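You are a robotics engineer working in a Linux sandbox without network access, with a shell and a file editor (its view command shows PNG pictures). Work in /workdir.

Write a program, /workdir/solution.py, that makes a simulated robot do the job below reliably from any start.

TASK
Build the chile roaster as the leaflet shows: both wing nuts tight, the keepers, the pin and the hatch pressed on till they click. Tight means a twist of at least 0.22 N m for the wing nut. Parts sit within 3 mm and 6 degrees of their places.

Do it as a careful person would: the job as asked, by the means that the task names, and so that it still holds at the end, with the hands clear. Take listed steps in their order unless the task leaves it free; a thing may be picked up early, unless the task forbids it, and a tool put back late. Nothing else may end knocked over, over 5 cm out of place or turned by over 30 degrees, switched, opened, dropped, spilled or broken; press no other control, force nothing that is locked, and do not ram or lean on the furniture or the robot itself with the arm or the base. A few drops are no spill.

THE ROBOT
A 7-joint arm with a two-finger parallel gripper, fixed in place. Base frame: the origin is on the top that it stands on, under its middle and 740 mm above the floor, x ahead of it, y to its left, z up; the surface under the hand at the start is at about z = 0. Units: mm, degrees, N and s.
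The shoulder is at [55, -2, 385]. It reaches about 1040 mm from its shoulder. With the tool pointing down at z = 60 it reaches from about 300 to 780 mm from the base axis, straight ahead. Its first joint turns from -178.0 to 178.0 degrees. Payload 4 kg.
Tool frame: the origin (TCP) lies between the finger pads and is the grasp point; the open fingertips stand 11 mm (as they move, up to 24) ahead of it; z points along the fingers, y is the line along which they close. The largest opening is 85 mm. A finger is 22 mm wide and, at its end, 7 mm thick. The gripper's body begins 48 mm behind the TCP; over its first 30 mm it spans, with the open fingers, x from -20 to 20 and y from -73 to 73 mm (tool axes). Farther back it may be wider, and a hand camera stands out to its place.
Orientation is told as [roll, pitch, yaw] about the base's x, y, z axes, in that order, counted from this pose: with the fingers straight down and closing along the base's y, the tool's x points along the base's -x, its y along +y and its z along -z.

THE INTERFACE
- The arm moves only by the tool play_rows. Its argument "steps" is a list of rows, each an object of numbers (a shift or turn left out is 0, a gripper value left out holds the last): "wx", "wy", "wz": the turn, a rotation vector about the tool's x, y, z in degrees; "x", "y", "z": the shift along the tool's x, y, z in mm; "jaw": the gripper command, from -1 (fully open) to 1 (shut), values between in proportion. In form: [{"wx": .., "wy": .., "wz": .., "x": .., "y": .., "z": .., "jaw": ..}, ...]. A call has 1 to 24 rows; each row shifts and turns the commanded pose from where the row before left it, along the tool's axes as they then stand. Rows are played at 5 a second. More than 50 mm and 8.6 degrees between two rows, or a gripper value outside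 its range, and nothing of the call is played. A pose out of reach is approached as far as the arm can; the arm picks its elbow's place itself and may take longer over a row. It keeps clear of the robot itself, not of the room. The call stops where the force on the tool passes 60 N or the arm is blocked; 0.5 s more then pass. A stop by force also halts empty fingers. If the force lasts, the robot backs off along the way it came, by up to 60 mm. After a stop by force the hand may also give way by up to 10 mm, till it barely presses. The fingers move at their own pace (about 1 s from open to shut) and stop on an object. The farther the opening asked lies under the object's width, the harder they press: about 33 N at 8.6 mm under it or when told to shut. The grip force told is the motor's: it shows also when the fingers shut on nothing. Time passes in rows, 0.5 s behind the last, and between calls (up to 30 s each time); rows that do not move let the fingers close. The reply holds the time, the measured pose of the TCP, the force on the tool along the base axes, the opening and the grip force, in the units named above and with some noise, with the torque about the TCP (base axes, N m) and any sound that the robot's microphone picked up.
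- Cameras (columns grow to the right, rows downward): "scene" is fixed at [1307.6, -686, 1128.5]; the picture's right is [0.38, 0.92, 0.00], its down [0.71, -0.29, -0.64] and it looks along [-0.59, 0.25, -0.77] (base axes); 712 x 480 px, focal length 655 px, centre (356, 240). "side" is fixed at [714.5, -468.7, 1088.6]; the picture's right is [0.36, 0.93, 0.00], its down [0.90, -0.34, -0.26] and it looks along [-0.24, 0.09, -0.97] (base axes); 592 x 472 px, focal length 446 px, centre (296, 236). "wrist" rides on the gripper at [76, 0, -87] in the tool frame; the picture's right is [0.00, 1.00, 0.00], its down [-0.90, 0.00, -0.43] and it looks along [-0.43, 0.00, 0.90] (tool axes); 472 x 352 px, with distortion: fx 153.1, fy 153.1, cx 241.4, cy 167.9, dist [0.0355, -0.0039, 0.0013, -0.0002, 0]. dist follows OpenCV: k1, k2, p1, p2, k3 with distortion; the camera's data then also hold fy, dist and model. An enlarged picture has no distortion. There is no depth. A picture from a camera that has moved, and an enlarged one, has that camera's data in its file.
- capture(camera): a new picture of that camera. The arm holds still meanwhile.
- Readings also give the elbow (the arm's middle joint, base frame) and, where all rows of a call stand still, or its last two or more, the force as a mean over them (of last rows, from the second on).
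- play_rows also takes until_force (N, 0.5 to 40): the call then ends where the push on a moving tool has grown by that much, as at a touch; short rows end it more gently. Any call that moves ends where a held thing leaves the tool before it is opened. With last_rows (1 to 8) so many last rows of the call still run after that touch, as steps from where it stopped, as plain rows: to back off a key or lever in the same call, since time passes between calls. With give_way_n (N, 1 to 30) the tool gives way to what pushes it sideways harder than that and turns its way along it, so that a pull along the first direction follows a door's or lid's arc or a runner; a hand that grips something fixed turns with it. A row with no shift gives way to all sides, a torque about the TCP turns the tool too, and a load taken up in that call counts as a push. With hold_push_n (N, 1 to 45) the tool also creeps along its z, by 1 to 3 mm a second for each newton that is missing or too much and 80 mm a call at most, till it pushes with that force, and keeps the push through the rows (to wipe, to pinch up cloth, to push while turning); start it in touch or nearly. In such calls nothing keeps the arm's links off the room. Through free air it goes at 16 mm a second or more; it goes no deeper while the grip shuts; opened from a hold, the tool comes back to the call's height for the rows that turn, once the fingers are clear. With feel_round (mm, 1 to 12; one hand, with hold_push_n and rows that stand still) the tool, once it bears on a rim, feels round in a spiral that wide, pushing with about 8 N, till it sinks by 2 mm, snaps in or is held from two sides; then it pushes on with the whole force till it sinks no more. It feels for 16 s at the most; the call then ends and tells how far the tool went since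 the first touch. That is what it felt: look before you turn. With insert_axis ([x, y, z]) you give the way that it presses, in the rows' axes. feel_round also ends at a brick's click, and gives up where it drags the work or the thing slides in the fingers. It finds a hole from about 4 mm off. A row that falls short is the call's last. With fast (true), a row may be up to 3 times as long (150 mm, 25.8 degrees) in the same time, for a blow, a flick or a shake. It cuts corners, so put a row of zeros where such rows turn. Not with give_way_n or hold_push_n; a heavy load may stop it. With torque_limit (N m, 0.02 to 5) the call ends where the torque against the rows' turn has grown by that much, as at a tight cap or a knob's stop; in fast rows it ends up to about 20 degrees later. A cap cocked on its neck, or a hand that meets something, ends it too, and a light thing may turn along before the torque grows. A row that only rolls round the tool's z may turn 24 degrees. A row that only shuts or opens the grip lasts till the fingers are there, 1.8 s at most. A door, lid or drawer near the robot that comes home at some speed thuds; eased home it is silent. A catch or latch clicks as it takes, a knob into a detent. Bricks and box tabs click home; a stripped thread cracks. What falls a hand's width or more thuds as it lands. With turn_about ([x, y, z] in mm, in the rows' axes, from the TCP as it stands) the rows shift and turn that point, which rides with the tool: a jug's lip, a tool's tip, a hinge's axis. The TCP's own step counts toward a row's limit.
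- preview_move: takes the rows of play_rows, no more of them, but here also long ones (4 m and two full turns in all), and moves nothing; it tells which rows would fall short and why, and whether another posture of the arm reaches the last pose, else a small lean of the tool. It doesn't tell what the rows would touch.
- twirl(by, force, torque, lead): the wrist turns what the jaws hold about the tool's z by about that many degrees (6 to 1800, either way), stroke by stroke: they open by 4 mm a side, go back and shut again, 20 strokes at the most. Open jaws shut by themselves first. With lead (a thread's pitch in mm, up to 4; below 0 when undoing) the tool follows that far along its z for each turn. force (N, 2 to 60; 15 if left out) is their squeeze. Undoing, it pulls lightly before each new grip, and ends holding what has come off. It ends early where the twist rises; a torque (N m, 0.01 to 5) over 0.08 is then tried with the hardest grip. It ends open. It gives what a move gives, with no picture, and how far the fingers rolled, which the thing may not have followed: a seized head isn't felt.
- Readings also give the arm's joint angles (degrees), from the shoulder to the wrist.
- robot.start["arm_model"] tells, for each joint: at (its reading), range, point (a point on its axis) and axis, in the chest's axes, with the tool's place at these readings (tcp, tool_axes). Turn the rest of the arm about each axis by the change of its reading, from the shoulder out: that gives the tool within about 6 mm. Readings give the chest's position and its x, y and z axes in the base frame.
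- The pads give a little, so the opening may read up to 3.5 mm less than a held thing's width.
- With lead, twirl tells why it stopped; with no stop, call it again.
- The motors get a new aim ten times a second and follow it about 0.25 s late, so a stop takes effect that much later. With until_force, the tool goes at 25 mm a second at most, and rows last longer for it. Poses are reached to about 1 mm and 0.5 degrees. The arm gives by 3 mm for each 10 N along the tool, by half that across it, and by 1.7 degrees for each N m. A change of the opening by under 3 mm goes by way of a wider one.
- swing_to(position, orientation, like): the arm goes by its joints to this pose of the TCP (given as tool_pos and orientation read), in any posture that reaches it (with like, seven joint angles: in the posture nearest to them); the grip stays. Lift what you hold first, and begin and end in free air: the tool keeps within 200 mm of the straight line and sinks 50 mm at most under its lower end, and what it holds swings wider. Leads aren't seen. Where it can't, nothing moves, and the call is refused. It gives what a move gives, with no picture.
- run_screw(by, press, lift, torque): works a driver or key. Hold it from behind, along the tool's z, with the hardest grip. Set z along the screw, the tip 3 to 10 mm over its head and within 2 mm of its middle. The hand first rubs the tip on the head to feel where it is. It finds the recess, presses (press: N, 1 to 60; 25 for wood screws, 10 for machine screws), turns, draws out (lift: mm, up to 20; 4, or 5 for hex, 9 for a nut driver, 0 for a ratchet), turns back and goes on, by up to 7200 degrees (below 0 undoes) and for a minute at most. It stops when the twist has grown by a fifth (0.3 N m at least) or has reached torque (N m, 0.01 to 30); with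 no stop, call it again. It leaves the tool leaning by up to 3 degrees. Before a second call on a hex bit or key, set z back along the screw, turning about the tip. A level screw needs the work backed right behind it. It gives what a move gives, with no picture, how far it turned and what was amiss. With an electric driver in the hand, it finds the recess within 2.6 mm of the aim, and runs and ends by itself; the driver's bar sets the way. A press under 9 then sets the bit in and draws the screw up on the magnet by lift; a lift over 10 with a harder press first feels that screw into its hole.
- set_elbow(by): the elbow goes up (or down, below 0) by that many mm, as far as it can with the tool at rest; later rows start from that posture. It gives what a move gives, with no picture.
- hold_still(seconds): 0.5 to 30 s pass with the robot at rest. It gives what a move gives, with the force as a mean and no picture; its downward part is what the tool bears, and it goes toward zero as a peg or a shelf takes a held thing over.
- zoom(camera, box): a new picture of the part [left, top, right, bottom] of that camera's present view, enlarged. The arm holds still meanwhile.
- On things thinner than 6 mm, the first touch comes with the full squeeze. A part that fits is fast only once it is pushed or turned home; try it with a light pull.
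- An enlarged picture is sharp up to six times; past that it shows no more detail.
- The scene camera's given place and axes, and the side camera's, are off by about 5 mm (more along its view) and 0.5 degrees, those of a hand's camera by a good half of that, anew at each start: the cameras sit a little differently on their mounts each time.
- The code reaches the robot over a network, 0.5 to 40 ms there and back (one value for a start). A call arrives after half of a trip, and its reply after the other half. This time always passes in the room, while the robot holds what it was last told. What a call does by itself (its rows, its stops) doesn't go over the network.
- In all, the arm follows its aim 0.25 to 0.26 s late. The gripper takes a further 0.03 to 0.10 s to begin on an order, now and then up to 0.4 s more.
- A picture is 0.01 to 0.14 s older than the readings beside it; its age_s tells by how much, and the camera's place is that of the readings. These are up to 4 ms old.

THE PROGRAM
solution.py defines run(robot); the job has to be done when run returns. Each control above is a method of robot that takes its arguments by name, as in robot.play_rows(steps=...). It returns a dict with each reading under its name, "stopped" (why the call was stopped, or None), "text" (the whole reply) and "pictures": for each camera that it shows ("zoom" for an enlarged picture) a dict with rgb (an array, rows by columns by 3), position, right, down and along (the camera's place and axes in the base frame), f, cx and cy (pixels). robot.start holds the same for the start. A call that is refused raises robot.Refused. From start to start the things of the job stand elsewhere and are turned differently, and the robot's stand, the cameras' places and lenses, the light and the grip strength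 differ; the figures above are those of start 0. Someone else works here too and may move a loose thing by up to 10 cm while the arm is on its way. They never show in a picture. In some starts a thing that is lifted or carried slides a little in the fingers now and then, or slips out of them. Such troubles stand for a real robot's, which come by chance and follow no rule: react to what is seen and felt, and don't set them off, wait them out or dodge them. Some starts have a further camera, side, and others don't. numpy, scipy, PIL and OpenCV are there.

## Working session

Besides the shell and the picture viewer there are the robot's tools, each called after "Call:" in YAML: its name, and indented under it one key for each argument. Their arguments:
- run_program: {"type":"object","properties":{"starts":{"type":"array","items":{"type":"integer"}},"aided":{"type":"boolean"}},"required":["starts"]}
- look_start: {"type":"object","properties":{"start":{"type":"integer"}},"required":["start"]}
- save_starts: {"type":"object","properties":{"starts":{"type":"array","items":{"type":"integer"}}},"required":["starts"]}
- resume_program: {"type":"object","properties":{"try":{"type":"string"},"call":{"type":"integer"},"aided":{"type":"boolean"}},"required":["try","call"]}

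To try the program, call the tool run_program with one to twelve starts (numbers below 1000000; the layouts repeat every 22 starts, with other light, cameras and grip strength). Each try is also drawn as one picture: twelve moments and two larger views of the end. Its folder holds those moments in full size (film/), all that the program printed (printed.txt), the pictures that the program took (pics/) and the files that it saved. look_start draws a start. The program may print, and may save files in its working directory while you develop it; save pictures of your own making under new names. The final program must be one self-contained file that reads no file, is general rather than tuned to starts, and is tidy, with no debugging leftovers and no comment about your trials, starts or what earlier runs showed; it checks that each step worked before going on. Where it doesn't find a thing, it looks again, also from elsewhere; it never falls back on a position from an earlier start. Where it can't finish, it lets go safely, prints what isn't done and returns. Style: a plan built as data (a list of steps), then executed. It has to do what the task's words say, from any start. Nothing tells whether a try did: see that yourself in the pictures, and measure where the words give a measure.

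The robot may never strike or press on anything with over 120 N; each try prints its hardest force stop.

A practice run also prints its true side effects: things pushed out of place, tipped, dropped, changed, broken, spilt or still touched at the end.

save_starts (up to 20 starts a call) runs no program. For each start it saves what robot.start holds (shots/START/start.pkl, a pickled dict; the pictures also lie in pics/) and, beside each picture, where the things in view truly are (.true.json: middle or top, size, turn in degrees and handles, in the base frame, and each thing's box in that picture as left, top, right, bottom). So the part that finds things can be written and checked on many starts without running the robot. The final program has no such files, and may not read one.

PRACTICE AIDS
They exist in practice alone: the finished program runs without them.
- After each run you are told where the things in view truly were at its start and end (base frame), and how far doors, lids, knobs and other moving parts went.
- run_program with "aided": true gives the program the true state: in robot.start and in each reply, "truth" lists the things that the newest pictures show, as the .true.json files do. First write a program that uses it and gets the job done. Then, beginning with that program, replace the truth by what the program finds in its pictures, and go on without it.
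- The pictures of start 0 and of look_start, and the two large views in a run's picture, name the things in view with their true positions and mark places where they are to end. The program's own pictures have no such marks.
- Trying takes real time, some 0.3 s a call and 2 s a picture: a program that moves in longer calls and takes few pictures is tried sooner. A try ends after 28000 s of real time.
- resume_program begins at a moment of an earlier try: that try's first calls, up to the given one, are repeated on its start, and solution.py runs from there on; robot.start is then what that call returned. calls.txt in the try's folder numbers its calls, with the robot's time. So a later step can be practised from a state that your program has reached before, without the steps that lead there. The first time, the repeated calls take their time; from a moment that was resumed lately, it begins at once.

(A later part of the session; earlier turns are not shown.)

```bash
cd /workdir; cat src/c_vision.py src/d_arm.py
```

```text
# ----------------------------------------------------------------------------
# Fitting shapes to pictures by their edges.
# ----------------------------------------------------------------------------


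@dataclass
class Camera:
    """How far a camera's given pose may be off, the weight of its pictures, and its correction in its own axes."""
    doubt: tuple
    trust: float = 1.0
    fix: np.ndarray = field(default_factory=lambda: np.eye(4))


class View:
    """One undistorted picture, with the things that may hide others in it."""

    def __init__(self, picture, camera, blockers=()):
        self.rgb = np.ascontiguousarray(picture["rgb"], np.uint8)
        self.given = shift(picture["position"])
        axes = np.array([picture[key] for key in ("right", "down", "along")]).T
        self.given[:3, :3] = Rotation.from_matrix(axes).as_matrix()
        self.f, self.centre = picture["f"], np.array([picture["cx"], picture["cy"]]) - 0.5
        self.size = np.array(self.rgb.shape[1::-1])
        self.camera, self.blockers = camera, list(blockers)

    @property
    def pose(self):
        return self.given @ self.camera.fix

    def project(self, points):
        """Pixels and depths of points."""
        P = apply(inverse(self.pose), points)
        depth = np.maximum(P[..., 2], 1.0)
        return P[..., :2] / depth[..., None] * self.f + self.centre, depth

    def lift(self, pixels, height):
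        """The points at this height that the pixels show."""
        pose = self.pose
        xy = (np.asarray(pixels, float) - self.centre) / self.f
        ray = xy @ pose[:3, :2].T + pose[:3, 2]
        return pose[:3, 3] + ray * ((height - pose[2, 3]) / np.minimum(ray[..., 2:], -0.05))

    def contains(self, pixels, margin=3):
        return ((pixels >= margin) & (pixels < self.size - margin)).all(-1)

    def unblocked(self, points, others=()):
        """Which points nothing hides; others are further (shape, pose) pairs."""
        eye, free = self.pose[:3, 3], np.ones(len(points), bool)
        ray = unit(points - eye)
        for shape, pose in [*self.blockers, *others]:
            near = free & (norm(cross(ray, apply(pose, shape.middle) - eye)) < shape.radius)
            if near.any():
                back = inverse(pose)
                free[near] = ~shape.hides(apply(back, points[near]), apply(back, eye))
        return free

    def outline(self, shape, pose, others=(), most=450):
        """The shape's visible edge samples: points and directions in its own frame."""
        P, D = shape.edges[:2]
        i, rim = shape.facing(apply(inverse(pose), self.pose[:3, 3]))
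        i = i[self.contains(self.project(apply(pose, P[i]))[0])]
        i = evenly(i, min(most, len(i)))
        i = i[self.unblocked(apply(pose, P[i]), [(shape, pose), *others])]
        return P[i], D[i], rim[i]

    def normals(self, points, directions):
        """Pixels and depths of edge samples, with their unit normals in the picture."""
        pixels, depth = self.project(points)
        along = unit(self.project(points + 0.1 * directions)[0] - pixels)
        return pixels, depth, np.c_[-along[:, 1], along[:, 0]]

    def steps(self, pixels, normals, reach, keep=5):
        """Offsets and strengths of the clearest changes of colour along each normal."""
        stride = max(1.0, reach / 24)
        offsets = np.arange(-int(reach / stride) - 2, int(reach / stride) + 3) * stride
        low, high = np.maximum([pixels.min(0) - reach - 8, pixels.max(0) + reach + 8], 0).astype(int)
        image = np.sqrt(self.rgb[low[1]:high[1], low[0]:high[0]].astype(np.float32) + 12)
        image, line = cv2.GaussianBlur(image, (0, 0), 0.6 * stride), 0
        for side in (-2.0, -1.0, 0.0, 1.0, 2.0):
            start = pixels - low + side * np.c_[normals[:, 1], -normals[:, 0]]
            grid = (start[:, None] + offsets[:, None] * normals[:, None]).astype(np.float32)
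            line = line + cv2.remap(image, grid, None, cv2.INTER_LINEAR, borderMode=cv2.BORDER_REPLICATE) / 5
        slope = norm(line[:, 2:] - line[:, :-2])
        before, here, after = slope[:, :-2], slope[:, 1:-1], slope[:, 2:]
        strength = np.where((here > before) & (here >= after), here - 0.7 * np.median(slope, 1)[:, None], 0)
        place = offsets[2:-2] + stride * (after - before) / np.maximum(4 * here - 2 * before - 2 * after, 1e-6)
        best = np.argsort(-strength, 1)[:, :keep]
        return np.take_along_axis(place, best, 1), np.maximum(np.take_along_axis(strength, best, 1), 0)


@dataclass(eq=False)
class Body:
    """A shape at a pose. doubt: how far it may be off, as turns and shifts in the given axes.

    riders are further (shape, pose in the body's frame) pairs that go along with it.
    """
    shape: Shape
    pose: np.ndarray
    doubt: tuple = (0.01, 0.01, 10, 10, 10, 0.01)
    axes: np.ndarray = field(default_factory=lambda: np.eye(3))
    riders: tuple = ()
    support: float = 0.0
    samples: int = 0

    @property
    def parts(self):
        return [(self.shape, self.pose), *((shape, self.pose @ pose) for shape, pose in self.riders)]


def match(view, body, others, reach):
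    """Pairs the body's visible edge samples with candidate edges in the picture."""
    parts, lines = body.parts, []
    for i, (shape, pose) in enumerate(parts):
        P, D, rim = view.outline(shape, pose, [*others, *parts[:i], *parts[i + 1:]])
        lines.append((apply(pose, P), D @ pose[:3, :3].T, rim))
    points, directions, rim = (np.concatenate(column) for column in zip(*lines))
    if len(points) < 6:
        return None
    P, (pixels, depth, normals) = apply(inverse(body.pose), points), view.normals(points, directions)
    offsets, strength = view.steps(pixels, normals, max(4.0, reach * view.f / depth.mean()))
    trust = strength ** 2 / (strength ** 2 + 0.35 ** 2) * (0.4 + 0.6 * strength / (strength.max(1)[:, None] + 1e-6))
    return P, normals, np.sum(pixels * normals, 1)[:, None] + offsets, trust * np.where(rim, 1, 0.6)[:, None]


def residuals(view, body, matched, spread):
    """Each sample's miss of its edge in mm, its weight, and how the miss grows as the point moves."""
    P, normals, targets, trust = matched
    points, pose = apply(body.pose, P), view.pose
    pixels, depth = view.project(points)
    scale = depth / view.f
    misses = (np.sum(pixels * normals, 1)[:, None] - targets) * scale[:, None]
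    width = np.hypot(spread, 0.7 * scale)
    odds = trust * np.exp(-0.5 * (misses / width[:, None]) ** 2)
    total = odds.sum(1)
    miss = (odds * misses).sum(1) / (total + 1e-9)
    weight = total / (total + 0.25) / width ** 2
    slant = np.sum((pixels - view.centre) * normals, 1) / view.f
    return points, miss, weight, np.c_[normals, -slant] @ pose[:3, :3].T, width


def fit(bodies, views, others=(), cameras=(), reach=6.0):
    """Moves the bodies, and corrects the cameras, until the edges lie on those in the views."""
    unknowns = [*bodies, *cameras]
    prior = 1 / np.concatenate([np.array(u.doubt, float) for u in unknowns]) ** 2
    moved = np.zeros(len(prior))
    stages = [r for r in (reach, reach / 2, reach / 4) if r > 1.6] + [1.2, 0.8]
    for stage in stages:
        pairs = [(view, b, match(view, body, [p for o in bodies if o is not body for p in o.parts] + list(others), stage))
                 for view in views for b, body in enumerate(bodies)]
        pairs = [pair for pair in pairs if pair[2] is not None]
        for spread in np.array([0.55, 0.5, 0.42, 0.35, 0.3, 0.25]) * stage:
            H, g = np.diag(prior), prior * moved
            for view, b, matched in pairs:
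                body = bodies[b]
                points, miss, weight, grow, _ = residuals(view, body, matched, spread)
                J = np.zeros((len(miss), len(prior)))
                lever = np.radians(cross(points - apply(body.pose, body.shape.middle), grow))
                J[:, 6 * b:6 * b + 6] = np.c_[lever @ body.axes, grow @ body.axes]
                for c, camera in enumerate(cameras, len(bodies)):
                    if camera is view.camera:
                        pose = view.pose
                        lever = np.radians(cross(points - pose[:3, 3], grow))
                        J[:, 6 * c:6 * c + 6] = -np.c_[lever @ pose[:3, :3], grow @ pose[:3, :3]]
                weight = weight * min(1, 40 / len(miss)) ** 0.5 * min(1, stage / 8) * view.camera.trust
                H, g = H + J.T @ (J * weight[:, None]), g + J.T @ (miss * weight)
            step = -np.linalg.solve(H, g)
            moved += step
            for body, (w, v) in zip(bodies, step.reshape(-1, 2, 3)):
                middle = apply(body.pose, body.shape.middle)
                body.pose = shift(body.axes @ v) @ turn_about(middle, body.axes @ w) @ body.pose
            for camera, (w, v) in zip(cameras, step.reshape(-1, 2, 3)[len(bodies):]):
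                camera.fix = camera.fix @ shift(v) @ turn(w)
    for b, body in enumerate(bodies):
        hits = [residuals(view, body, matched, 0.35) for view, k, matched in pairs if k == b]
        hits = np.concatenate([weight * width ** 2 for _, _, weight, _, width in hits] or [np.zeros(0)])
        body.samples, body.support = len(hits), float(np.mean(hits > 0.35)) if len(hits) else 0.0


# ----------------------------------------------------------------------------
# The arm: its postures, and the robot's controls told in poses.
# ----------------------------------------------------------------------------

SHOULDER = np.array([60.0, 0.0, 385.0])
UPPER_ARM, FOREARM, WRIST = 420.8, 314.4, 309.5
DOWN = np.diag([-1.0, 1.0, -1.0, 1.0])
LINKS = [Shape([("steel", lathe([(start, 52), (length + 40, 52)], 2, n=8))], step=20)
         for start, length in ((0, UPPER_ARM), (-40, FOREARM))]
MAST_AZIMUTH = 84    # the upper arm keeps to this side of the mast on the stand


class Setback(Exception):
    """Something didn't go as planned; the step may be tried again."""


def link_poses(q):
    """The poses of the upper arm, the forearm and the tool at these joint angles."""
    upper = shift(SHOULDER) @ turn(Z, q[0]) @ turn(Y, q[1])
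    fore = upper @ shift(0, 0, UPPER_ARM) @ turn(Z, -q[2]) @ turn(Y, q[3])
    wrist = fore @ shift(0, 0, FOREARM) @ turn(Z, -q[4]) @ turn(Y, q[5])
    return upper, fore, wrist @ turn(Z, 180 - q[6]) @ shift(0, 0, WRIST)


def posture(tool):
    """Joint angles that reach this pose with the elbow as high as the mast allows, or None."""
    reach = apply(tool, (0, 0, -WRIST)) - SHOULDER
    span, line = norm(reach), unit(reach)
    if not 255 < span < 724 or norm(reach[:2]) < 200:
        return None
    along = (UPPER_ARM ** 2 - FOREARM ** 2 + span ** 2) / (2 * span)
    up = np.sqrt(UPPER_ARM ** 2 - along ** 2) * unit(Z - line * line[2])
    for swivel in range(0, 61, 6):
        elbow = along * line + apply(turn(line, swivel), up)
        q1, q2 = np.degrees(np.arctan2(elbow[1], elbow[0])), angle_between(elbow, Z)
        if q1 < MAST_AZIMUTH:
            break
    else:
        return None
    upper = turn(Z, q1) @ turn(Y, q2)
    fore = (reach - elbow) @ upper[:3, :3]
    q3, q4 = np.degrees(np.arctan2(-fore[1], fore[0])), angle_between(fore, Z)
    M = inverse(upper @ turn(Z, -q3) @ turn(Y, q4)) @ tool
    q5, q6 = -np.degrees(np.arctan2(M[1, 2], M[0, 2])), angle_between(M[:3, 2], Z)
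    q7 = -np.degrees(np.arctan2(-M[2, 1], M[2, 0]))
    if abs(q5) > 110:
        q5, q6, q7 = wrap(q5 + 180), -q6, wrap(q7 + 180)
    return np.array([q1, q2, q3, q4, q5, q6, q7]) if abs(q6) < 112 and abs(q7) < 166 else None


def roll(q):
    """How far the hand is rolled from the forearm."""
    return q[6] + q[4] * np.cos(np.radians(q[5]))


def jaw_for(width):
    return float(np.clip(1 - width / 42.5, -1, 1))


class Arm:
    """pose is the measured pose of the tool and aim the commanded one."""

    def __init__(self, robot):
        self.robot, self.sounds = robot, []
        self.take(robot.start)
        self.idle = self.force

    def take(self, reply, aim=None):
        self.reply, self.stopped = reply, reply["stopped"]
        self.pose = shift(reply["tool_pos"])
        self.pose[:3, :3] = Rotation.from_euler("xyz", reply["orientation"], degrees=True).as_matrix() @ DOWN[:3, :3]
        self.aim = self.pose if aim is None or self.stopped else aim
        self.joints, self.width = np.array(reply["joint angles"]), reply["width"]
        self.force = np.array(reply.get("mean force", reply["ft_force"]))
        self.torque = np.array(reply["wrist_torque"])
        self.sounds += [word for line in reply["text"].splitlines() if line.startswith("heard:") for word in re.findall("[a-z]+", line[6:])]

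    def follow(self, poses, rest=0, widths=(), **options):
        """Plays one row to each pose, the first ones with these openings; returns whether none was stopped."""
        poses, rows = [self.aim, *poses] + [poses[-1]] * rest, []
        for before, after in zip(poses, poses[1:]):
            step = inverse(before) @ after
            rows.append(dict(zip(("x", "y", "z", "wx", "wy", "wz"), np.r_[step[:3, 3], rotvec(step)].round(4).tolist())))
        for row, width in zip(rows, widths):
            row["jaw"] = jaw_for(width)
        for first in range(0, len(rows), 24):
            self.take(self.robot.play_rows(steps=rows[first:first + 24], **options), poses[:first + 25][-1])
            if self.stopped:
                return False
        return True

    def line(self, goal, stride=35.0, rest=0, **options):
        distance, angle = apart(self.aim, goal)
        count = int(max(distance / stride, angle / 8.2)) + 1
        return self.follow([blend(self.aim, goal, (i + 1) / count) for i in range(count)], rest, **options)

    def move(self, goal, stride=35.0, rest=0, **options):
        """A straight move that is expected to meet nothing."""
        if not self.line(goal, stride, rest, **options):
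            raise Setback(f"a move was stopped ({self.stopped})")

    def swing(self, goal, like):
        orientation = Rotation.from_matrix((goal @ DOWN)[:3, :3]).as_euler("xyz", degrees=True)
        try:
            self.take(self.robot.swing_to(position=goal[:3, 3].tolist(), orientation=orientation.tolist(),
                                          like=like.tolist()), goal)
        except self.robot.Refused:
            return False
        if self.stopped:
            raise Setback(f"a swing was stopped ({self.stopped})")
        return True

    def open(self, width):
        self.take(self.robot.play_rows(steps=[{"jaw": jaw_for(width)}]), self.aim)

    def shut(self):
        self.open(0)

    def press(self, way, force, rows=5, **options):
        """Pushes along way with this force."""
        axis = (way @ self.aim[:3, :3]).tolist()
        self.take(self.robot.play_rows(steps=[{"z": 0}] * rows, hold_push_n=force, insert_axis=axis, **options))

    def links(self):
        return list(zip(LINKS, link_poses(self.joints)))
```

```bash
cd /workdir; cat src/e_cell.py src/f_grips.py
```

```text
# ----------------------------------------------------------------------------
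# The work cell: where things are, what is free, and how the hand gets about.
# ----------------------------------------------------------------------------


@dataclass(eq=False)
class Thing:
    kind: str
    pose: np.ndarray
    fitted: bool = False

    @property
    def shape(self):
        return SHAPES[self.kind]

    @property
    def middle(self):
        return apply(self.pose, self.shape.middle)

    @property
    def corners(self):
        return apply(self.pose, self.shape.corners)

    @property
    def lies_flat(self):
        """Whether it is in one of its usual rests on the table."""
        rests = FIRM_RESTS[self.kind] + OTHER_RESTS[self.kind]
        return any(norm(rest[2, :3] - self.pose[2, :3]) < 0.03 and abs(rest[2, 3] - self.pose[2, 3]) < 1.5 for rest in rests)


def lowest(shapes):
    return min(apply(pose, shape.corners)[:, 2].min() for shape, pose in shapes)


def hand_at(width, whole=True):
    return make_hand(int(np.clip(round(width), 0, 85)), whole)


class Cell:
    """held is the thing in the fingers and in_hand its pose in the tool frame."""

    def __init__(self, robot):
        self.robot, self.arm = robot, Arm(robot)
        self.things = [Thing("stand", np.eye(4))]
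        self.held, self.in_hand, self.table = None, None, None

    def every(self, kind):
        return [thing for thing in self.things if thing.kind == kind]

    def one(self, kind):
        return self.every(kind)[0]

    def scenery(self, *but):
        return [(thing.shape, thing.pose) for thing in self.things if thing not in but]

    def move_build(self, pose):
        """Takes all that is fitted along with the base to this pose."""
        change = pose @ inverse(self.one("base").pose)
        for thing in self.things:
            if thing.fitted:
                thing.pose = change @ thing.pose

    def moving(self, tool):
        """The shapes that go along with the tool."""
        shapes = [(hand_at(self.arm.width), tool)]
        return shapes + [(self.held.shape, tool @ self.in_hand)] if self.held else shapes

    def room(self, shapes, within, skip=()):
        """How near these shapes come to anything on the table, if nearer than within."""
        things = [thing for thing in self.things if thing is not self.held and thing not in skip]
        middles, radii = np.array([thing.middle for thing in things]), [thing.shape.radius for thing in things]
        for shape, pose in shapes:
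            for i in np.flatnonzero(shape.distance(apply(inverse(pose), middles)) - radii < within):
                within = gap(shape, pose, things[i].shape, things[i].pose, within)
                if within <= 0:
                    return within
        return within

    def free_spots(self, thing, count=3):
        """Clear places on the table within easy reach, each with a cost."""
        grid = np.mgrid[-200:800:25, -700:700:25].reshape(2, -1).T
        grid = grid[(grid @ self.table[:, :2].T + self.table[:, 2]).max(1) < -10]
        points = np.c_[grid, np.full(len(grid), 12)]
        room = np.min([other.shape.distance(apply(inverse(other.pose), points)) for other in self.things if other is not thing], 0)
        room -= thing.shape.radius
        cost = np.where(room > 12, np.maximum(0, 70 - room) / 25 + ((norm(grid - SHOULDER[:2]) - 500) / 170) ** 2, np.inf)
        spots = []
        while len(spots) < count and cost.min() < np.inf:
            spots.append((cost.min(), grid[cost.argmin()]))
            cost[norm(grid - spots[-1][1]) < 120] = np.inf
        return spots

    def behind(self, points):
        """How far the points reach into the unseen room behind the leaflet."""
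        depths = apply(inverse(self.one("leaflet").pose), [SHOULDER, *points])[:, 1]
        return depths[1:].max() - max(depths[0] + 60, 110)

    def arm_is_free(self, q, allowance=0.0):
        fore = link_poses(q)[1]
        return self.behind([fore[:3, 3]]) < allowance and lowest([(LINKS[1], fore)]) > 20 and self.room([(LINKS[1], fore)], 12) >= 12

    def can_reach(self, tool):
        q = posture(tool)
        return q is not None and self.arm_is_free(q) and self.behind(apply(tool, [(0, 0, 0), (0, 0, -WRIST)])) < 0

    def line_is_free(self, start, goal):
        """Whether a straight move keeps clear; at its ends it may be as near to things as they are."""
        distance, angle = apart(start, goal)
        ends = [self.room(self.moving(end), 12) for end in (start, goal)]
        for t in np.linspace(0, 1, int(distance / 15 + angle / 8) + 3)[1:-1]:
            margin = min(12, ends[0] + 0.05 * t * distance, ends[1] + 0.05 * (1 - t) * distance) - 1
            shapes = self.moving(blend(start, goal, t))
            if self.room(shapes, 12) < margin or lowest(shapes) < -1:
                return False
        return True

    def above(self, tool, level):
        """A pose within reach from which this one is a free straight move, with all over this level."""
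        rise = max(0.0, level - lowest(self.moving(tool)))
        if rise == 0 and self.room(self.moving(tool), 22) >= 22:
            return tool
        outward = unit((tool[:3, 3] - SHOULDER) * (1, 1, 0))
        back = -tool[:3, 2] * (1, 1, 0)
        aside = cross(Z, outward)
        for offset in (0 * X, rise * back, 40 * outward, -40 * outward, 90 * outward, -90 * outward,
                       -60 * aside, 60 * aside, 90 * (outward - aside), -160 * outward, 160 * outward):
            top = shift(offset + rise * Z) @ tool
            if self.can_reach(top) and self.room(self.moving(top), 22) >= 22 and self.line_is_free(tool, top):
                return top
        return None

    def swing_is_free(self, path):
        allowance = max(0.0, self.behind([link_poses(path[0])[1][:3, 3]]) + 10)
        for q in path:
            shapes = self.moving(link_poses(q)[2])
            if lowest(shapes) < 30 or self.room(shapes, 18) < 18 or not self.arm_is_free(q, allowance):
                return False
        return True

    def travel(self, goal, rest=2):
        """Takes the tool to the goal: straight if that is near and free, else up, across and down."""
        arm = self.arm
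        distance, angle = apart(arm.pose, goal)
        if distance < 170 and angle < 125 and abs(arm.joints[2]) < 40 and self.line_is_free(arm.pose, goal):
            path = [arm.joints] + [posture(blend(arm.pose, goal, t)) for t in (0.25, 0.5, 0.75, 1)]
            if all(q is not None for q in path) and np.abs(np.diff([roll(q) for q in path])).max() < 75:
                return arm.move(goal, rest=rest)
        for level in range(135 if distance > 150 else 55, 420, 40):
            here, there = self.above(arm.pose, level), self.above(goal, level)
            if here is None or there is None or posture(there) is None:
                continue
            first, last = posture(here), posture(there)
            if first is None or abs(first[6] - arm.joints[6]) > 90 or here is arm.pose:
                first = arm.joints
            if self.swing_is_free(np.linspace(first, last, int(np.abs(last - first).max() / 5) + 2)):
                break
        else:
            raise Setback("there is no free way for the arm")
        if here is not arm.pose:
            arm.move(here)
        first = arm.joints
        for q in np.linspace(first, last, int(abs(last[0] - first[0]) / 50) + 2)[1:]:
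            if not arm.swing(link_poses(q)[2], q):
                for step in np.linspace(first, q, int(np.abs(q - first).max() / 25) + 2)[1:]:
                    arm.move(link_poses(step)[2])
            first = q
        arm.move(goal, rest=rest)


# ----------------------------------------------------------------------------
# How parts rest and are gripped, and the search for grips that lead a part to its place.
# ----------------------------------------------------------------------------

STAND_OFF = 70.0     # the hand comes in along its fingers from this far
REGRIP_COST = 12.0


def resting(kind, down):
    """The pose over the origin of a part that lies on the face of its hull nearest to this direction."""
    shape = SHAPES[kind]
    faces = ConvexHull(shape.corners).equations[:, :3]
    down = faces[np.argmax(faces @ unit(np.array(down, float)))] if np.count_nonzero(down) > 1 else down
    pose = turn(unit(cross(down, -Z) + 1e-6 * X), angle_between(down, -Z)) @ shift(-shape.middle)
    return shift(0, 0, -lowest([(shape, pose)])) @ pose


def make_rests():
    """For each part, the firm poses that it may be put down in, and others that it may be found in."""
    faces = {
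        "upright": ([-Z, -X, (0, 0.97, 0.25), (0, -0.97, 0.25)], [(0.9, 0, 0.45)]),
        "nut": ([-Z], [(0.3, 0.95, 0.1), (-0.3, 0.95, 0.1), Y, Z]),
        "spreader": ([-Z, Z, Y], []),
        "drum": ([-Z, Z, *((0, s * 0.87, t * 0.5) for s in (-1, 1) for t in (-1, 1))], []),
        "keeper": ([-Z, Z, X], [Y]),
        "crank": ([(0.02, 1, -0.04), (0.02, -1, -0.04)], [-Z, -X]),
        "pin": ([X], [-Z, Z]),
        "hatch": ([-Z], [(0, 0.8, 0.6), (0.4, 0, 0.9)]),
    }
    firm, other = ({kind: [resting(kind, down) for down in groups[i]] for kind, groups in faces.items()} for i in (0, 1))
    standing = ("base", "holder", "leaflet")
    return firm | {kind: [ORIGIN] for kind in standing}, other | {kind: [] for kind in standing}


FIRM_RESTS, OTHER_RESTS = make_rests()


@dataclass(eq=False)
class Grip:
    """pose: the tool in the part's frame. Only a grip that is exact serves to fit the part."""
    pose: np.ndarray
    width: float
    spare: float
    cost: float
    exact: bool


def grips(centre, across, toward, width, depths, leans=range(-165, 181, 15), sides=(0,), spare=(22, 10), cost=0.0, exact=True):
    """Grips that close along across, with the fingertips each of the depths past the centre."""
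    for sign, lean, side, (i, depth), (j, extra) in itertools.product((1, -1), leans, sides, enumerate(depths), enumerate(spare)):
        pose = frame(sign * across, apply(turn(across, lean), toward), centre) @ shift(side, 0, depth - tip_reach(width))
        yield Grip(pose, width, min(extra, 85 - width), cost + 0.6 * i + 0.8 * j + abs(side) / 8, exact)


def round_grips(centre, axis, width, depths, **options):
    """The grips across a round piece, from all sides."""
    first = cross(axis, Y)
    return [grip for angle in range(0, 180, 30) for grip in grips(centre, apply(turn(axis, angle), first), -axis, width, depths, **options)]


def make_grips():
    edgewise = (0, -7, 7)
    return {
        "upright": [*grips((-33, 0, 85), X, -Z, 5.8, (14,), spare=(30, 14)),
                    *grips((-33, 0, 100), Y, -Z, 33.8, (10, 1), cost=2, exact=False),
                    *grips((6, 0, 2.4), Z, -X, 4.8, (12,), range(-60, 61, 15), exact=False),
                    *(grip for s in (-1, 1) for grip in grips((-2, s * 30, 2.4), Z, -s * Y, 4.8, (10,), range(-90, 91, 15), exact=False))],
        "nut": [*grips((0, 0, 8), Y, -Z, 14, (5, 1, -3), range(-60, 61, 15)),
                *grips((0, 0, 16), X, -Z, 35.6, (10, 4), sides=edgewise, cost=0.5)],
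        "spreader": [grip for x in (0, -16, 16) for grip in grips((x, 0, 9), Y, -Z, 53.8, (6, 2, -2), cost=abs(x) / 30)]
        + [grip for s in (-1, 1) for grip in grips((0, s * 16, 8), Z, -s * Y, 16, (6,), range(-60, 61, 15), exact=False)],
        "drum": [grip for s in (-1, 1) for grip in grips((s * 58.7, 0, 45.7), X, -Z, 12.6, (26, 16), range(-20, 21, 10), spare=(20, 10))]
        + [grip for s in (-1, 1) for grip in round_grips((s * 78, 0, 0), X, 15.8, (9,), leans=(-90, 90), cost=3, exact=False)],
        "keeper": [*grips((0, 0, 10), Y, -Z, 43.4, (7, 3), sides=edgewise),
                   *grips((0, 0, 10), X, -Z, 15.2, (7, 3), sides=edgewise, cost=0.5),
                   *grips((0, 0, 8.5), Z, X, 17, (5,), exact=False)],
        "crank": [*round_grips((10, 0, 0), X, 22.2, (8, 4), leans=(-90, -75, -60, -45, 45, 60, 75, 90)),
                  *round_grips((38, 0, -50), X, 18.4, (7, 3), leans=range(-105, 106, 15), cost=1),
                  *round_grips((54, 0, -50), X, 18.4, (10, 5), leans=range(-60, 61, 15), cost=1.5)],
        "pin": round_grips((0, 0, 31), Z, 13.8, (7, 3.5), sides=edgewise),
        "hatch": round_grips((0, 0, 22), Z, 20, (10, 6, 2), leans=range(-75, 76, 15))
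        + [*grips((0, 0, 7), Y, -Z, 47.4, (5,), sides=(0, -20, 20), cost=2, exact=False)],
    }


GRIPS = make_grips()


@dataclass(eq=False)
class Station:
    """A part's place in its host's frame, the direction that it comes in along, and how far it goes in."""
    host: Thing
    place: np.ndarray
    along: np.ndarray = field(default_factory=lambda: -Z)
    stroke: float = 25.0
    cost: float = 0.0

    @property
    def pose(self):
        return self.host.pose @ self.place

    @property
    def way(self):
        return self.host.pose[:3, :3] @ self.along


def awkwardness(cell, thing, station, grip):
    """How tight or strained it is to hold the thing at the station with this grip; None if it can't be."""
    tool = station.pose @ grip.pose
    shut, opened = hand_at(grip.width + 1), hand_at(grip.width + grip.spare)
    if lowest([(shut, tool), (opened, tool)]) < 1.4:
        return None
    back, lifted = tool @ shift(0, 0, -STAND_OFF), shift(-station.way * (station.stroke + 15)) @ tool
    postures = [posture(pose) for pose in (tool, back, lifted)]
    if any(q is None or abs(q[6] - postures[0][6]) > 70 for q in postures):
        return None
    if grip.width != 12.6 and gap(shut, grip.pose, thing.shape, np.eye(4), 1) < -0.2:
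        return None
    shapes = [(opened, tool + t * (back - tool)) for t in (0, 0.25, 0.5, 1)] + [(shut, tool + t * (lifted - tool)) for t in (0, 0.5, 1)]
    room = cell.room(shapes, 10, [thing])
    if room < 1.5 or not all(cell.arm_is_free(q) for q in postures[:2]):
        return None
    q = postures[0]
    return (10 - room) ** 2 / 25 + max(0, abs(q[6]) - 135) / 25 + max(0, 28 - q[3]) / 20 + abs(q[2]) / 50


def find_route(cell, thing, start, stops, goals):
    """The easiest way from start to one of the goals: its cost, its first grip and the station that this leads to.

    The search runs over grips and stations in turn; what a link really costs is worked out when its turn comes.
    """
    family = GRIPS[thing.kind]
    fingers, own = np.array([grip.pose[:3, 2] for grip in family]), np.array([grip.cost for grip in family])
    order, queue, done = itertools.count(), [], set()

    @functools.cache
    def leaning(station):
        lean = np.degrees(np.arccos(np.clip(-fingers @ station.pose[2, :3], -1, 1)))
        return np.where(lean < (92 if station in goals else 66), (lean / 32) ** 2 + station.cost, np.inf)

    def links(node, cost):
        """The links that lead on from a station or a grip's number, the most promising first."""
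        if isinstance(node, Station):
            costs = cost + leaning(node) + own
            for i in np.argsort(costs + to_goal):
                yield costs[i] + to_goal[i], costs[i], i, node, i
        else:
            for group, extra in ((goals * family[node].exact, 0), (stops, REGRIP_COST)):
                for station in sorted(group, key=lambda station: leaning(station)[node]):
                    if leaning(station)[node] < np.inf:
                        yield (cost + extra + leaning(station)[node],) * 2 + (station, station, node)

    def offer(source, path):
        link = next(source, None)
        if link is not None and link[0] < 4 * REGRIP_COST:
            heapq.heappush(queue, (link[0], next(order), *link[1:], path, source))

    to_goal = np.min([leaning(goal) for goal in goals], 0) + [0 if grip.exact else np.inf for grip in family]
    to_goal = np.minimum(to_goal, REGRIP_COST)
    offer(links(start, 0.0), ())
    done.add(start)
    best = (np.inf,)
    for tries in itertools.count():
        if not queue or queue[0][0] > best[0] - tries / 120:
            break
        total, _, cost, node, station, i, path, source = heapq.heappop(queue)
        if source is not None:
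            offer(source, path)
            extra = None if node in done else awkwardness(cell, thing, station, family[i])
            if extra is not None and node in goals:
                best = min(best, (cost + extra, next(order), family[path[0]], (*path, node)[1]))
            elif extra is not None:
                heapq.heappush(queue, (total + extra, next(order), cost + extra, node, station, i, path, None))
        elif node not in done:
            done.add(node)
            offer(links(node, cost), (*path, node))
    if best[0] == np.inf:
        raise Setback(f"no grip leads the {thing.kind} to its place")
    return best[0], *best[2:]
```

```bash
cd /workdir; cat src/f_search.py src/g_eyes.py
```

```text
# ----------------------------------------------------------------------------
# Finding a part anywhere: many guesses, judged by colours and edges, then fitted.
# ----------------------------------------------------------------------------

ON_TABLE = (0.3, 0.3, 8, 6, 6, 0.2)
ANYHOW = (8, 8, 8, 6, 6, 6)
LOOKALIKES = {"drum": (X, 60), "keeper": (Y, 90)}
EDGE_SAMPLES = 48
BEARINGS = np.array([apply(turn(Z, 137.5 * i), (np.sqrt(1 - z * z), 0, z)) for i, z in enumerate(np.linspace(-0.99, 0.99, 120))])

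# Brightness, redness and yellowness against the table, and how much they vary.
PAINTS = {
    "dark": ((0.33, -0.02, -0.05), (0.2, 0.14, 0.2)), "red": ((0.55, 0.85, 0.05), (0.4, 0.35, 0.25)),
    "gold": ((0.7, 0.18, 0.7), (0.5, 0.16, 0.33)), "wood": ((0.72, 0.23, 0.27), (0.4, 0.12, 0.15)),
    "steel": ((0.9, -0.02, -0.07), (0.55, 0.1, 0.15)), "mesh": ((0.7, -0.01, -0.03), (0.5, 0.1, 0.15)),
    "tan": ((0.8, 0.04, 0.0), (0.4, 0.09, 0.12)), "paper": ((0.8, 0.0, 0.0), (0.6, 0.2, 0.2)),
}


def tints(rgb):
    return np.dstack([rgb.mean(2), np.log(rgb[..., 0] / rgb[..., 1]), np.log(rgb[..., 1] / rgb[..., 2])])


@functools.cache
def sketches(shape):
    """What is seen of a shape from each bearing: points on edges and faces, the edges' directions, the faces' paints."""
    (P, D, *_, fine), (S, N, materials) = shape.edges, shape.skin
    names, paint, count = np.unique(materials, return_inverse=True, return_counts=True)
    points, directions, paints = [], [], []
    for bearing in BEARINGS:
        eye = shape.middle + 700 * bearing
        i, rim = shape.facing(eye)
        i = evenly(np.repeat(i, (1 + rim[i]) * ~fine[i]), 150)
        i = evenly(i[~shape.hides(P[i], eye)], EDGE_SAMPLES)
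        share = np.cumsum(np.maximum(0, N @ bearing) / np.sqrt(count[paint]))
        j = np.searchsorted(share, np.linspace(0.005, 0.995, 80) * share[-1])
        j = evenly(j[~shape.hides(S[j], eye)], 16)
        points.append(np.vstack([P[i], S[j]]).T), directions.append(D[i].T), paints.append(paint[j])
    return np.float32(points), np.float32(directions), np.array(paints), names


class Clues:
    """The colours and edges of one view, at grain mm to the pixel, without what the scenery explains."""

    def __init__(self, view, scenery, grain=1.2):
        self.view, self.painted = view, {}
        depth = view.project(view.lift(view.size / 2, 0))[1]
        self.scale = min(1.0, depth / view.f / grain)
        self.per_mm = self.scale * view.f / depth
        self.rgb = cv2.resize(view.rgb, None, fx=self.scale, fy=self.scale, interpolation=cv2.INTER_AREA)
        rgb = self.rgb[::4, ::4].astype(np.float32) + 8
        light, red, yellow = tints(rgb).transpose(2, 0, 1)
        pale = (np.abs(red - 0.04) < 0.12) & (np.abs(yellow - 0.08) < 0.17) | (light == light.max())
        self.white = np.median(rgb[pale & (light >= np.median(light[pale]))], 0)
        image = cv2.GaussianBlur(np.sqrt(self.rgb.astype(np.float32) + 12), (0, 0), 0.7)
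        gx, gy = (cv2.Sobel(image, -1, *order) / 8 for order in ((1, 0), (0, 1)))
        self.slopes = cv2.merge([part.sum(2) for part in (gx * gx + gy * gy, gy * gy - gx * gx, -2 * gx * gy)])
        self.free = np.pad(np.ones(np.subtract(self.rgb.shape[:2], 2), np.uint8), 1)
        for shape, pose in view.blockers:
            self.hide(shape, pose, wholly=True)
        for shape, pose in scenery:
            self.hide(shape, pose)

    def paint(self, material):
        """How well each pixel's colour suits this material, from 0 to 255."""
        if material not in self.painted:
            mean, spread = np.float32(PAINTS[material])
            rgb = cv2.GaussianBlur(self.rgb, (0, 0), 0.7).astype(np.float32) + 8
            miss = norm((tints(rgb / self.white) - mean) / spread) / 1.2
            self.painted[material] = (255 / (1 + np.square(miss * miss * miss))).astype(np.uint8)
        return self.painted[material]

    def pixels(self, points):
        return np.clip((self.view.project(points)[0] + 0.5) * self.scale - 0.5, -2e4, 2e4).round().astype(np.int32)

    def hide(self, shape, pose, wholly=False):
        """Takes a known thing out of the search: its outlines, and what has its colour within them."""
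        for material, corners in [*shape.pieces, *((None, line) for line, _ in shape.marks)]:
            points = apply(pose, corners)
            if self.view.project(points)[1].max() > 1:
                hull = cv2.convexHull(self.pixels(points))
                if wholly or material == "paper":
                    cv2.fillConvexPoly(self.free, hull, 0)
                elif material:
                    self.free[cv2.fillConvexPoly(np.zeros_like(self.free), hull, 255) & cv2.erode(self.paint(material), None) > 40] = 0
                cv2.polylines(self.free, [hull], True, 0, int(4 * self.per_mm) + 1)

    def prepare(self, shape):
        """Works out the maps by which guesses at this shape are judged: edge directions, compact blobs and paints."""
        blur, slopes = float(np.clip(shape.radius / 25, 1.0, 4.0) * self.per_mm), self.slopes * self.free[..., None]
        size, mix, diagonal = cv2.split(cv2.GaussianBlur(slopes, (0, 0), blur))
        self.slant = (mix + 1j * diagonal) * self.free / (size + 0.08 / blur)
        window = int(1.5 * shape.radius * self.per_mm) + 1
        size, mix, diagonal = cv2.split(cv2.blur(slopes, (window, window)))
        self.compact = np.clip((size - np.hypot(mix, diagonal)) / (size + 1 / window) / 0.3, 0, 1)
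        self.shape, self.paints = shape, np.array([self.paint(name) * self.free for name in sketches(shape)[3]])

    def seeds(self, material, count, rng):
        """Random pixels of this colour in blobs that no known thing explains."""
        weight = np.cumsum(self.free * self.compact ** 3 * self.paint(material), dtype=float)
        rows, columns = np.unravel_index(np.searchsorted(weight, rng.random(count) * weight[-1]), self.free.shape)
        return (np.c_[columns, rows] + 0.5) / self.scale - 0.5

    def judge(self, poses):
        """For each pose: how its edges agree and how much they count, then the same for its colours."""
        view, (points, directions, paints, _) = self.view, sketches(self.shape)
        to_camera = inverse(view.pose) @ poses
        eye = -np.einsum("hji,hj->hi", to_camera[:, :3, :3], to_camera[:, :3, 3])
        k = ((eye - self.shape.middle) @ BEARINGS.T).argmax(1)
        (cx, cy), f = (view.centre + 0.5) * self.scale, view.f * self.scale
        lens = np.float32([[f, 0, cx], [0, f, cy], [0, 0, 1]] @ to_camera[:, :3])
        u, v, depth = (lens[..., :3] @ points[k] + lens[..., 3:]).transpose(1, 0, 2)
        u, v = u / np.maximum(depth, 1), v / np.maximum(depth, 1)
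        rows, columns = self.free.shape
        at = np.clip(v, 0, rows - 1).astype(np.int32) * columns + np.clip(u, 0, columns - 1).astype(np.int32)
        du, dv, dw = (lens[..., :3] @ directions[k]).transpose(1, 0, 2)
        n, free = EDGE_SAMPLES, self.free.take(at)
        du, dv, seen = du - u[:, :n] * dw, dv - v[:, :n] * dw, self.slant.take(at[:, :n])
        slant = np.array([du * du - dv * dv, 2 * du * dv]) / (du * du + dv * dv + 1e-6)
        slant -= 0.7 * slant.mean(2, keepdims=True)
        edges = seen.real * slant[0] + seen.imag * slant[1]
        colours = self.paints.take(at[:, n:] + paints[k] * rows * columns) * self.compact.take(at[:, n:])
        return np.array([edges.mean(1), 0.1 + 0.9 * free[:, :n].mean(1), colours.mean(1) / 255, 0.1 + 0.9 * free[:, n:].mean(1)])


def likeness(clues, poses):
    """How much the views look as if the shape stood at each pose."""
    sums = np.hstack([sum(clue.judge(part) for clue in clues) for part in np.array_split(poses, len(poses) // 1000 + 1)])
    return np.maximum(0, sums[0] / sums[1]) * sums[2] / sums[3]


def moves(turns, shifts):
    T = np.tile(ORIGIN, (len(turns), 1, 1))
    T[:, :3, :3], T[:, :3, 3] = Rotation.from_rotvec(turns, degrees=True).as_matrix(), shifts
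    return T


def guesses(kind, clues, rng, count=13000):
    """Resting poses, on the table or on something, that put a point of the part on a pixel of its colour."""
    rests = np.array(FIRM_RESTS[kind][:1] + FIRM_RESTS[kind] + OTHER_RESTS[kind])
    P, _, materials = SHAPES[kind].skin
    key = min(set(materials), key=list(PAINTS).index)
    poses, n = [], count * min(3, len(rests)) // len(clues)
    for clue in clues:
        heights = 125 * rng.random((n, 1)) ** 2 * (rng.random((n, 1)) < 0.2 * (kind in GRIPS))
        T = moves(rng.uniform(-180, 180, (n, 1)) * Z, heights * Z) @ rests[rng.integers(len(rests), size=n)]
        points = np.einsum("nij,nj->ni", T[:, :3, :3], rng.choice(P[materials == key], n)) + T[:, :3, 3]
        T[:, :3, 3] += clue.view.lift(clue.seeds(key, n, rng), points[:, 2:]) - points
        poses.append(T)
    return np.concatenate(poses)


def climb(shape, clues, poses, rng, may_tip):
    """Improves the most promising of the poses; returns the best few, and whether each has left its rest."""
    def floors(poses):
        return (poses[:, 2, :3] @ shape.corners.T).min(1) + poses[:, 2, 3]

    poses = poses[np.argsort(-likeness(clues, poses))[:1500]]
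    cells = np.c_[poses[:, :3, 3] / (0.4 * shape.radius), poses[:, :3, :3].reshape(-1, 9) / 0.6].round()
    poses = np.tile(poses[np.sort(np.unique(cells, axis=0, return_index=True)[1])[:60]], (2, 1, 1))
    loose = may_tip & ((np.arange(len(poses)) < len(poses) / 2) | (floors(poses) > 0.5))
    for size, keep in ((1, 80), (0.7, 50), (0.5, 36), (0.4, 30), (0.3, 24), (0.2, 24), (0.12, 24)):
        children = 2400 // len(poses)
        free = np.repeat(loose, children)
        noise = size * rng.normal(size=(len(free), 6)) * np.where(free[:, None], 0.7, (0, 0, 1, 1, 1, 0))
        noise[::children] = 0
        parents = np.repeat(poses, children, 0)
        middles = parents[:, :3, :3] @ shape.middle + parents[:, :3, 3]
        parents[:, :3, 3] -= middles
        trials = moves(noise[:, :3] * np.clip(600 / shape.radius, 3, 14), middles + noise[:, 3:] * (3 + shape.radius / 20)) @ parents
        trials[:, 2, 3] -= np.minimum(0, floors(trials)) * free
        scores = likeness(clues, trials).reshape(len(poses), children) * np.where(loose, 0.85, 1)[:, None]
        best = np.argsort(-scores.max(1))[:keep]
        poses, loose = trials[best * children + scores[best].argmax(1)], loose[best]
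    return poses, loose


def right_way_up(kind, body, views, scenery):
    """Of the turns of a part that look much alike, the one that fits best; upright wins a close call."""
    axis, step = LOOKALIKES.get(kind, (Z, 360))
    poses = [body.pose @ turn_about(body.shape.middle, axis, angle) for angle in range(step, 360, step)]
    bodies = [Body(body.shape, shift(0, 0, lowest(body.parts) - lowest([(body.shape, pose)])) @ pose, body.doubt) for pose in poses]
    for other in bodies:
        fit([other], views, scenery, reach=2)
    return max([body, *bodies], key=lambda body: body.support + 0.04 * (body.pose[2, 2] > 0.9)).pose


def locate(kind, clues, scenery, allowed, poses=None):
    """How sure the best fit of a part of this kind among the allowed places is, and its pose."""
    shape, rng, views = SHAPES[kind], np.random.default_rng(0), [clue.view for clue in clues]
    for clue in clues:
        clue.prepare(shape)
    poses = guesses(kind, clues, rng) if poses is None else poses
    poses = poses[allowed(poses[:, :3, :3] @ shape.middle + poses[:, :3, 3])]
    tried, found = [], []
    for pose, loose in zip(*climb(shape, clues, poses, rng, kind in GRIPS)) if len(poses) else ():
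        alike = [was for other, was in tried if shape.distance(apply(inverse(other) @ pose, shape.cloud)).max() < 3]
        if len(tried) < 7 and loose not in alike and all(gap(shape, pose, *other, 0) > -2.5 for other in scenery if kind in GRIPS):
            tried.append((pose, loose))
            body = Body(shape, pose, ANYHOW if loose else ON_TABLE)
            fit([body], views, scenery, reach=3 + shape.radius / 25)
            look = likeness(clues, body.pose[None])[0]
            DBG.append((kind, loose, body.support, body.samples, look, body.pose))
            found.append((body.support * look ** 0.25 * (0.9 if loose else 1), body))
    score, body = max(found, key=lambda option: option[0], default=(0.0, None))
    return score, body and right_way_up(kind, body, views, scenery)


# ----------------------------------------------------------------------------
# Looking: enlarged pictures of things, and their poses from these.
# ----------------------------------------------------------------------------

IN_FINGERS = (3, 8, 3, 1.2, 0.6, 3)
DRUM_PLAY = (10, 0.1, 0.2, 1.0, 0.5, 0.2)
SEEN = 0.5           # the share of a thing's edges that must lie on edges in the pictures


def stitch(tiles, f):
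    """One picture of focal length f from a square of overlapping enlarged ones, evened out in brightness."""
    low = np.array([[-np.array([t["cx"], t["cy"]]) * f / t["f"] for t in row] for row in tiles])
    high = low + [[np.array(t["rgb"].shape[1::-1]) * f / t["f"] for t in row] for row in tiles]
    corner = np.array([low[:, 0, 0].max(), low[0, :, 1].max()])
    width, height = (np.array([high[:, -1, 0].min(), high[-1, :, 1].min()]) - corner).astype(int)
    canvas = np.zeros((height, width, 3), np.float16)
    for tile, start, end in zip(itertools.chain(*tiles), (low - corner).reshape(-1, 2), (high - corner).reshape(-1, 2)):
        (left, top), (right, bottom), ratio = np.maximum(start, 0).astype(int), end.astype(int), f / tile["f"]
        window = canvas[top:bottom, left:right]
        to = np.c_[ratio * np.eye(2), start - (left, top) + (ratio - 1) / 2]
        part = cv2.warpAffine(np.float32(tile["rgb"]) + 1, to, window.shape[1::-1], borderMode=cv2.BORDER_REPLICATE)
        shared = (window[..., 1] > 0) & (np.abs(part[..., 1] - 130) < 85)
        window[:] = part * (np.median(window[shared] / part[shared], 0) if shared.sum() > 50 else 1)
    canvas *= np.mean([tile["rgb"].mean() for tile in itertools.chain(*tiles)]) / canvas.mean(dtype=float)
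    return {**tiles[0][0], "rgb": np.minimum(canvas, 255), "f": f, "cx": -corner[0], "cy": -corner[1]}


class Eyes:
    def __init__(self, cell):
        self.cell, self.arm = cell, cell.arm
        pictures = cell.robot.start["pictures"]
        self.fixed = [name for name in pictures if name != "wrist"]
        self.cameras = {name: Camera((0.6, 0.6, 0.6, 5, 5, 10), 0.35) for name in self.fixed}
        self.cameras["wrist"] = Camera((0.3, 0.3, 0.3, 3, 3, 4))
        self.whole = {name: View(pictures[name], self.cameras[name]) for name in pictures}
        self.mount = inverse(self.arm.pose) @ self.whole["wrist"].given

    def prospect(self, name, tool=None):
        """The whole view that a camera would have, with what of the robot stands in it."""
        view, tool = self.whole[name], self.arm.pose if tool is None else tool
        view.blockers = [(hand_at(self.arm.width, name != "wrist"), tool)]
        if name == "wrist":
            view.given = tool @ self.mount
        else:
            view.blockers += self.arm.links()
        return view

    def enlarged(self, name, corner, size):
        area = np.r_[corner, corner + size].round().astype(int).tolist()
        return self.cell.robot.zoom(camera=name, box=area)["pictures"]["zoom"]

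    def zoom(self, name, points, margin=8.0):
        """An enlarged picture that holds these points and a margin of so many mm."""
        whole = self.prospect(name)
        pixels, depth = whole.project(points)
        low, high = np.clip([pixels.min(0), pixels.max(0)], 0, whole.size)
        size = whole.size * np.clip(((high - low + 2 * margin * whole.f / np.median(depth)) / whole.size).max(), 1 / 6, 1)
        corner = np.clip((low + high - size) / 2, 0, whole.size - size)
        return View(self.enlarged(name, corner, size), self.cameras[name], whole.blockers)

    def panorama(self, name):
        """A fixed camera's whole view, or the hand's view over its fingers, enlarged tile by tile."""
        whole = self.prospect(name)
        across, down = ((0.165, 0.485), (0, 0.325)) if name == "wrist" else ((0, 0.325, 0.65),) * 2
        tiles = [[self.enlarged(name, whole.size * (u, v), 0.35 * whole.size) for u in across] for v in down]
        return View(stitch(tiles, whole.f / 0.35), self.cameras[name], whole.blockers)

    def share_seen(self, name, thing, tool=None):
        """How much of the thing's outline the camera has in plain sight."""
        view = self.prospect(name, tool)
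        points = apply(thing.pose, thing.shape.cloud[::4])
        return np.mean(view.contains(view.project(points)[0]) & view.unblocked(points, self.cell.scenery(thing)))

    def close_ups(self, thing, margin, points=None):
        """Pictures of the thing, or of these points on it, from each fixed camera that sees it and last from the hand."""
        names = [name for name in self.fixed if self.share_seen(name, thing) > 0.25]
        return [self.zoom(name, thing.corners if points is None else points, margin) for name in [*names, "wrist"]]

    def go_and_see(self, thing, distance, floor=40, spins=range(-150, 151, 30)):
        """Goes to the handiest pose over this floor from which the hand's camera sees the thing; returns whether it did."""
        cell, options = self.cell, []
        aside = cross(unit((thing.middle - SHOULDER) * (1, 1, 0)), Z)
        for tilt, spin in itertools.product((0, 20, 40, 55, -20), spins):
            tool = turn(aside, tilt) @ frame(aside, -Z) @ turn(Z, spin)
            tool = placed(tool, thing.middle - apply(tool, apply(self.mount, (0, -0.2 * distance, distance))))
            q = posture(tool)
            if q is not None:
                steep = angle_between(apply(tool, self.mount[:3, 3]) - thing.middle, Z)
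                options.append((np.abs(q - self.arm.joints).max() / 60 + (steep / 25) ** 2, tool))
        for _, tool in sorted(options, key=lambda option: option[0]):
            shapes, margin = cell.moving(tool), 25 if floor < 100 else 50
            if lowest(shapes) > floor and cell.room(shapes, margin) >= margin and cell.can_reach(tool):
                if self.share_seen("wrist", thing, tool) > 0.5:
                    cell.travel(tool)
                    return True
        return False

    def come_to_see(self, thing):
        """Moves the hand, by a little if that will do, to where its camera sees the thing from near."""
        cell, here = self.cell, self.arm.pose
        over = thing.corners[:, 2].max() - lowest(cell.moving(here))
        options = []
        for x, y, z in itertools.product((0, -35, 35, -70), (0, -30, 30), (14, 45)):
            move = (over + z) * Z + (here[:3, :2] @ (x, y)) * (1, 1, 0)
            if norm(here[:2, 3] + move[:2] - thing.middle[:2]) < 110:
                options.append((norm(move) / 400 - self.share_seen("wrist", thing, shift(move) @ here), shift(move) @ here))
        for cost, tool in sorted(options, key=lambda option: option[0]):
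            if cost < -0.45 and cell.can_reach(tool) and cell.room(cell.moving(tool), 4) >= 4 and cell.line_is_free(here, tool):
                return self.arm.move(tool, rest=2)
        if not any(self.go_and_see(thing, distance) for distance in (180, 230, 300)):
            raise Setback(f"there is no place from which to see the {thing.kind}")

    def refit(self, thing, views, doubt=ON_TABLE, axes=np.eye(3), reach=8.0, pose=None):
        body = Body(thing.shape, thing.pose if pose is None else pose, doubt, axes)
        fit([body], views, self.cell.scenery(thing), reach=reach)
        trace(thing.kind, [body], views, [thing.pose])
        return body

    def refit_build(self, views, *but):
        """Finds the base again by all that is fast on it; returns whether it was seen."""
        cell, base = self.cell, self.cell.one("base")
        fast = [thing for thing in cell.things if thing.fitted and thing.kind in ("upright", "spreader", "keeper") and thing not in but]
        body = Body(base.shape, base.pose, (0.01, 0.01, 0.6, 3, 3, 0.01), riders=[(t.shape, inverse(base.pose) @ t.pose) for t in fast])
        fit([body], views, cell.scenery(base, *fast), reach=6)
        trace("build", [body], views, [base.pose])
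        if body.support > 0.45:
            cell.move_build(body.pose)
        return body.support > 0.45

    def confirm(self, thing):
        """Finds a loose thing again from where the hand is."""
        views = [self.zoom("wrist", thing.corners, 12)]
        body = self.refit(thing, views, ON_TABLE if thing.lies_flat else (2, 2, 6, 3, 3, 1))
        if body.support < SEEN:
            raise Setback(f"the {thing.kind} isn't where it was")
        thing.pose = body.pose

    def examine(self, drum):
        """Finds how the drum lies in its forks."""
        self.come_to_see(drum)
        views = self.close_ups(drum, 15)
        self.refit_build(views)
        body = self.refit(drum, views, DRUM_PLAY, drum.pose[:3, :3], 6)
        if body.support < SEEN:
            raise Setback("the drum isn't seen in its forks")
        drum.pose = body.pose

    def sight(self, station):
        """Finds the thing in the fingers, and what it goes on, in the same pictures."""
        cell, thing, tool = self.cell, self.cell.held, self.arm.pose
        views = self.close_ups(thing, 25)
        if station.host.fitted and not self.refit_build(views):
            raise Setback("the base isn't where it was")
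        bodies = []
        for slide, swing in itertools.product((0, 7), (0, -15, 15)):
            guess = tool @ shift(0, 0, slide) @ turn(Y, swing) @ cell.in_hand
            bodies.append(self.refit(thing, views, IN_FINGERS, tool[:3, :3], 6, guess))
            if bodies[-1].support > 0.65:
                break
        body = max(bodies, key=lambda body: body.support + 0.04 * (body is bodies[0]))
        if body.support < 0.4:
            raise Setback(f"the {thing.kind} isn't seen in the fingers")
        thing.pose, cell.in_hand = body.pose, inverse(tool) @ body.pose
```

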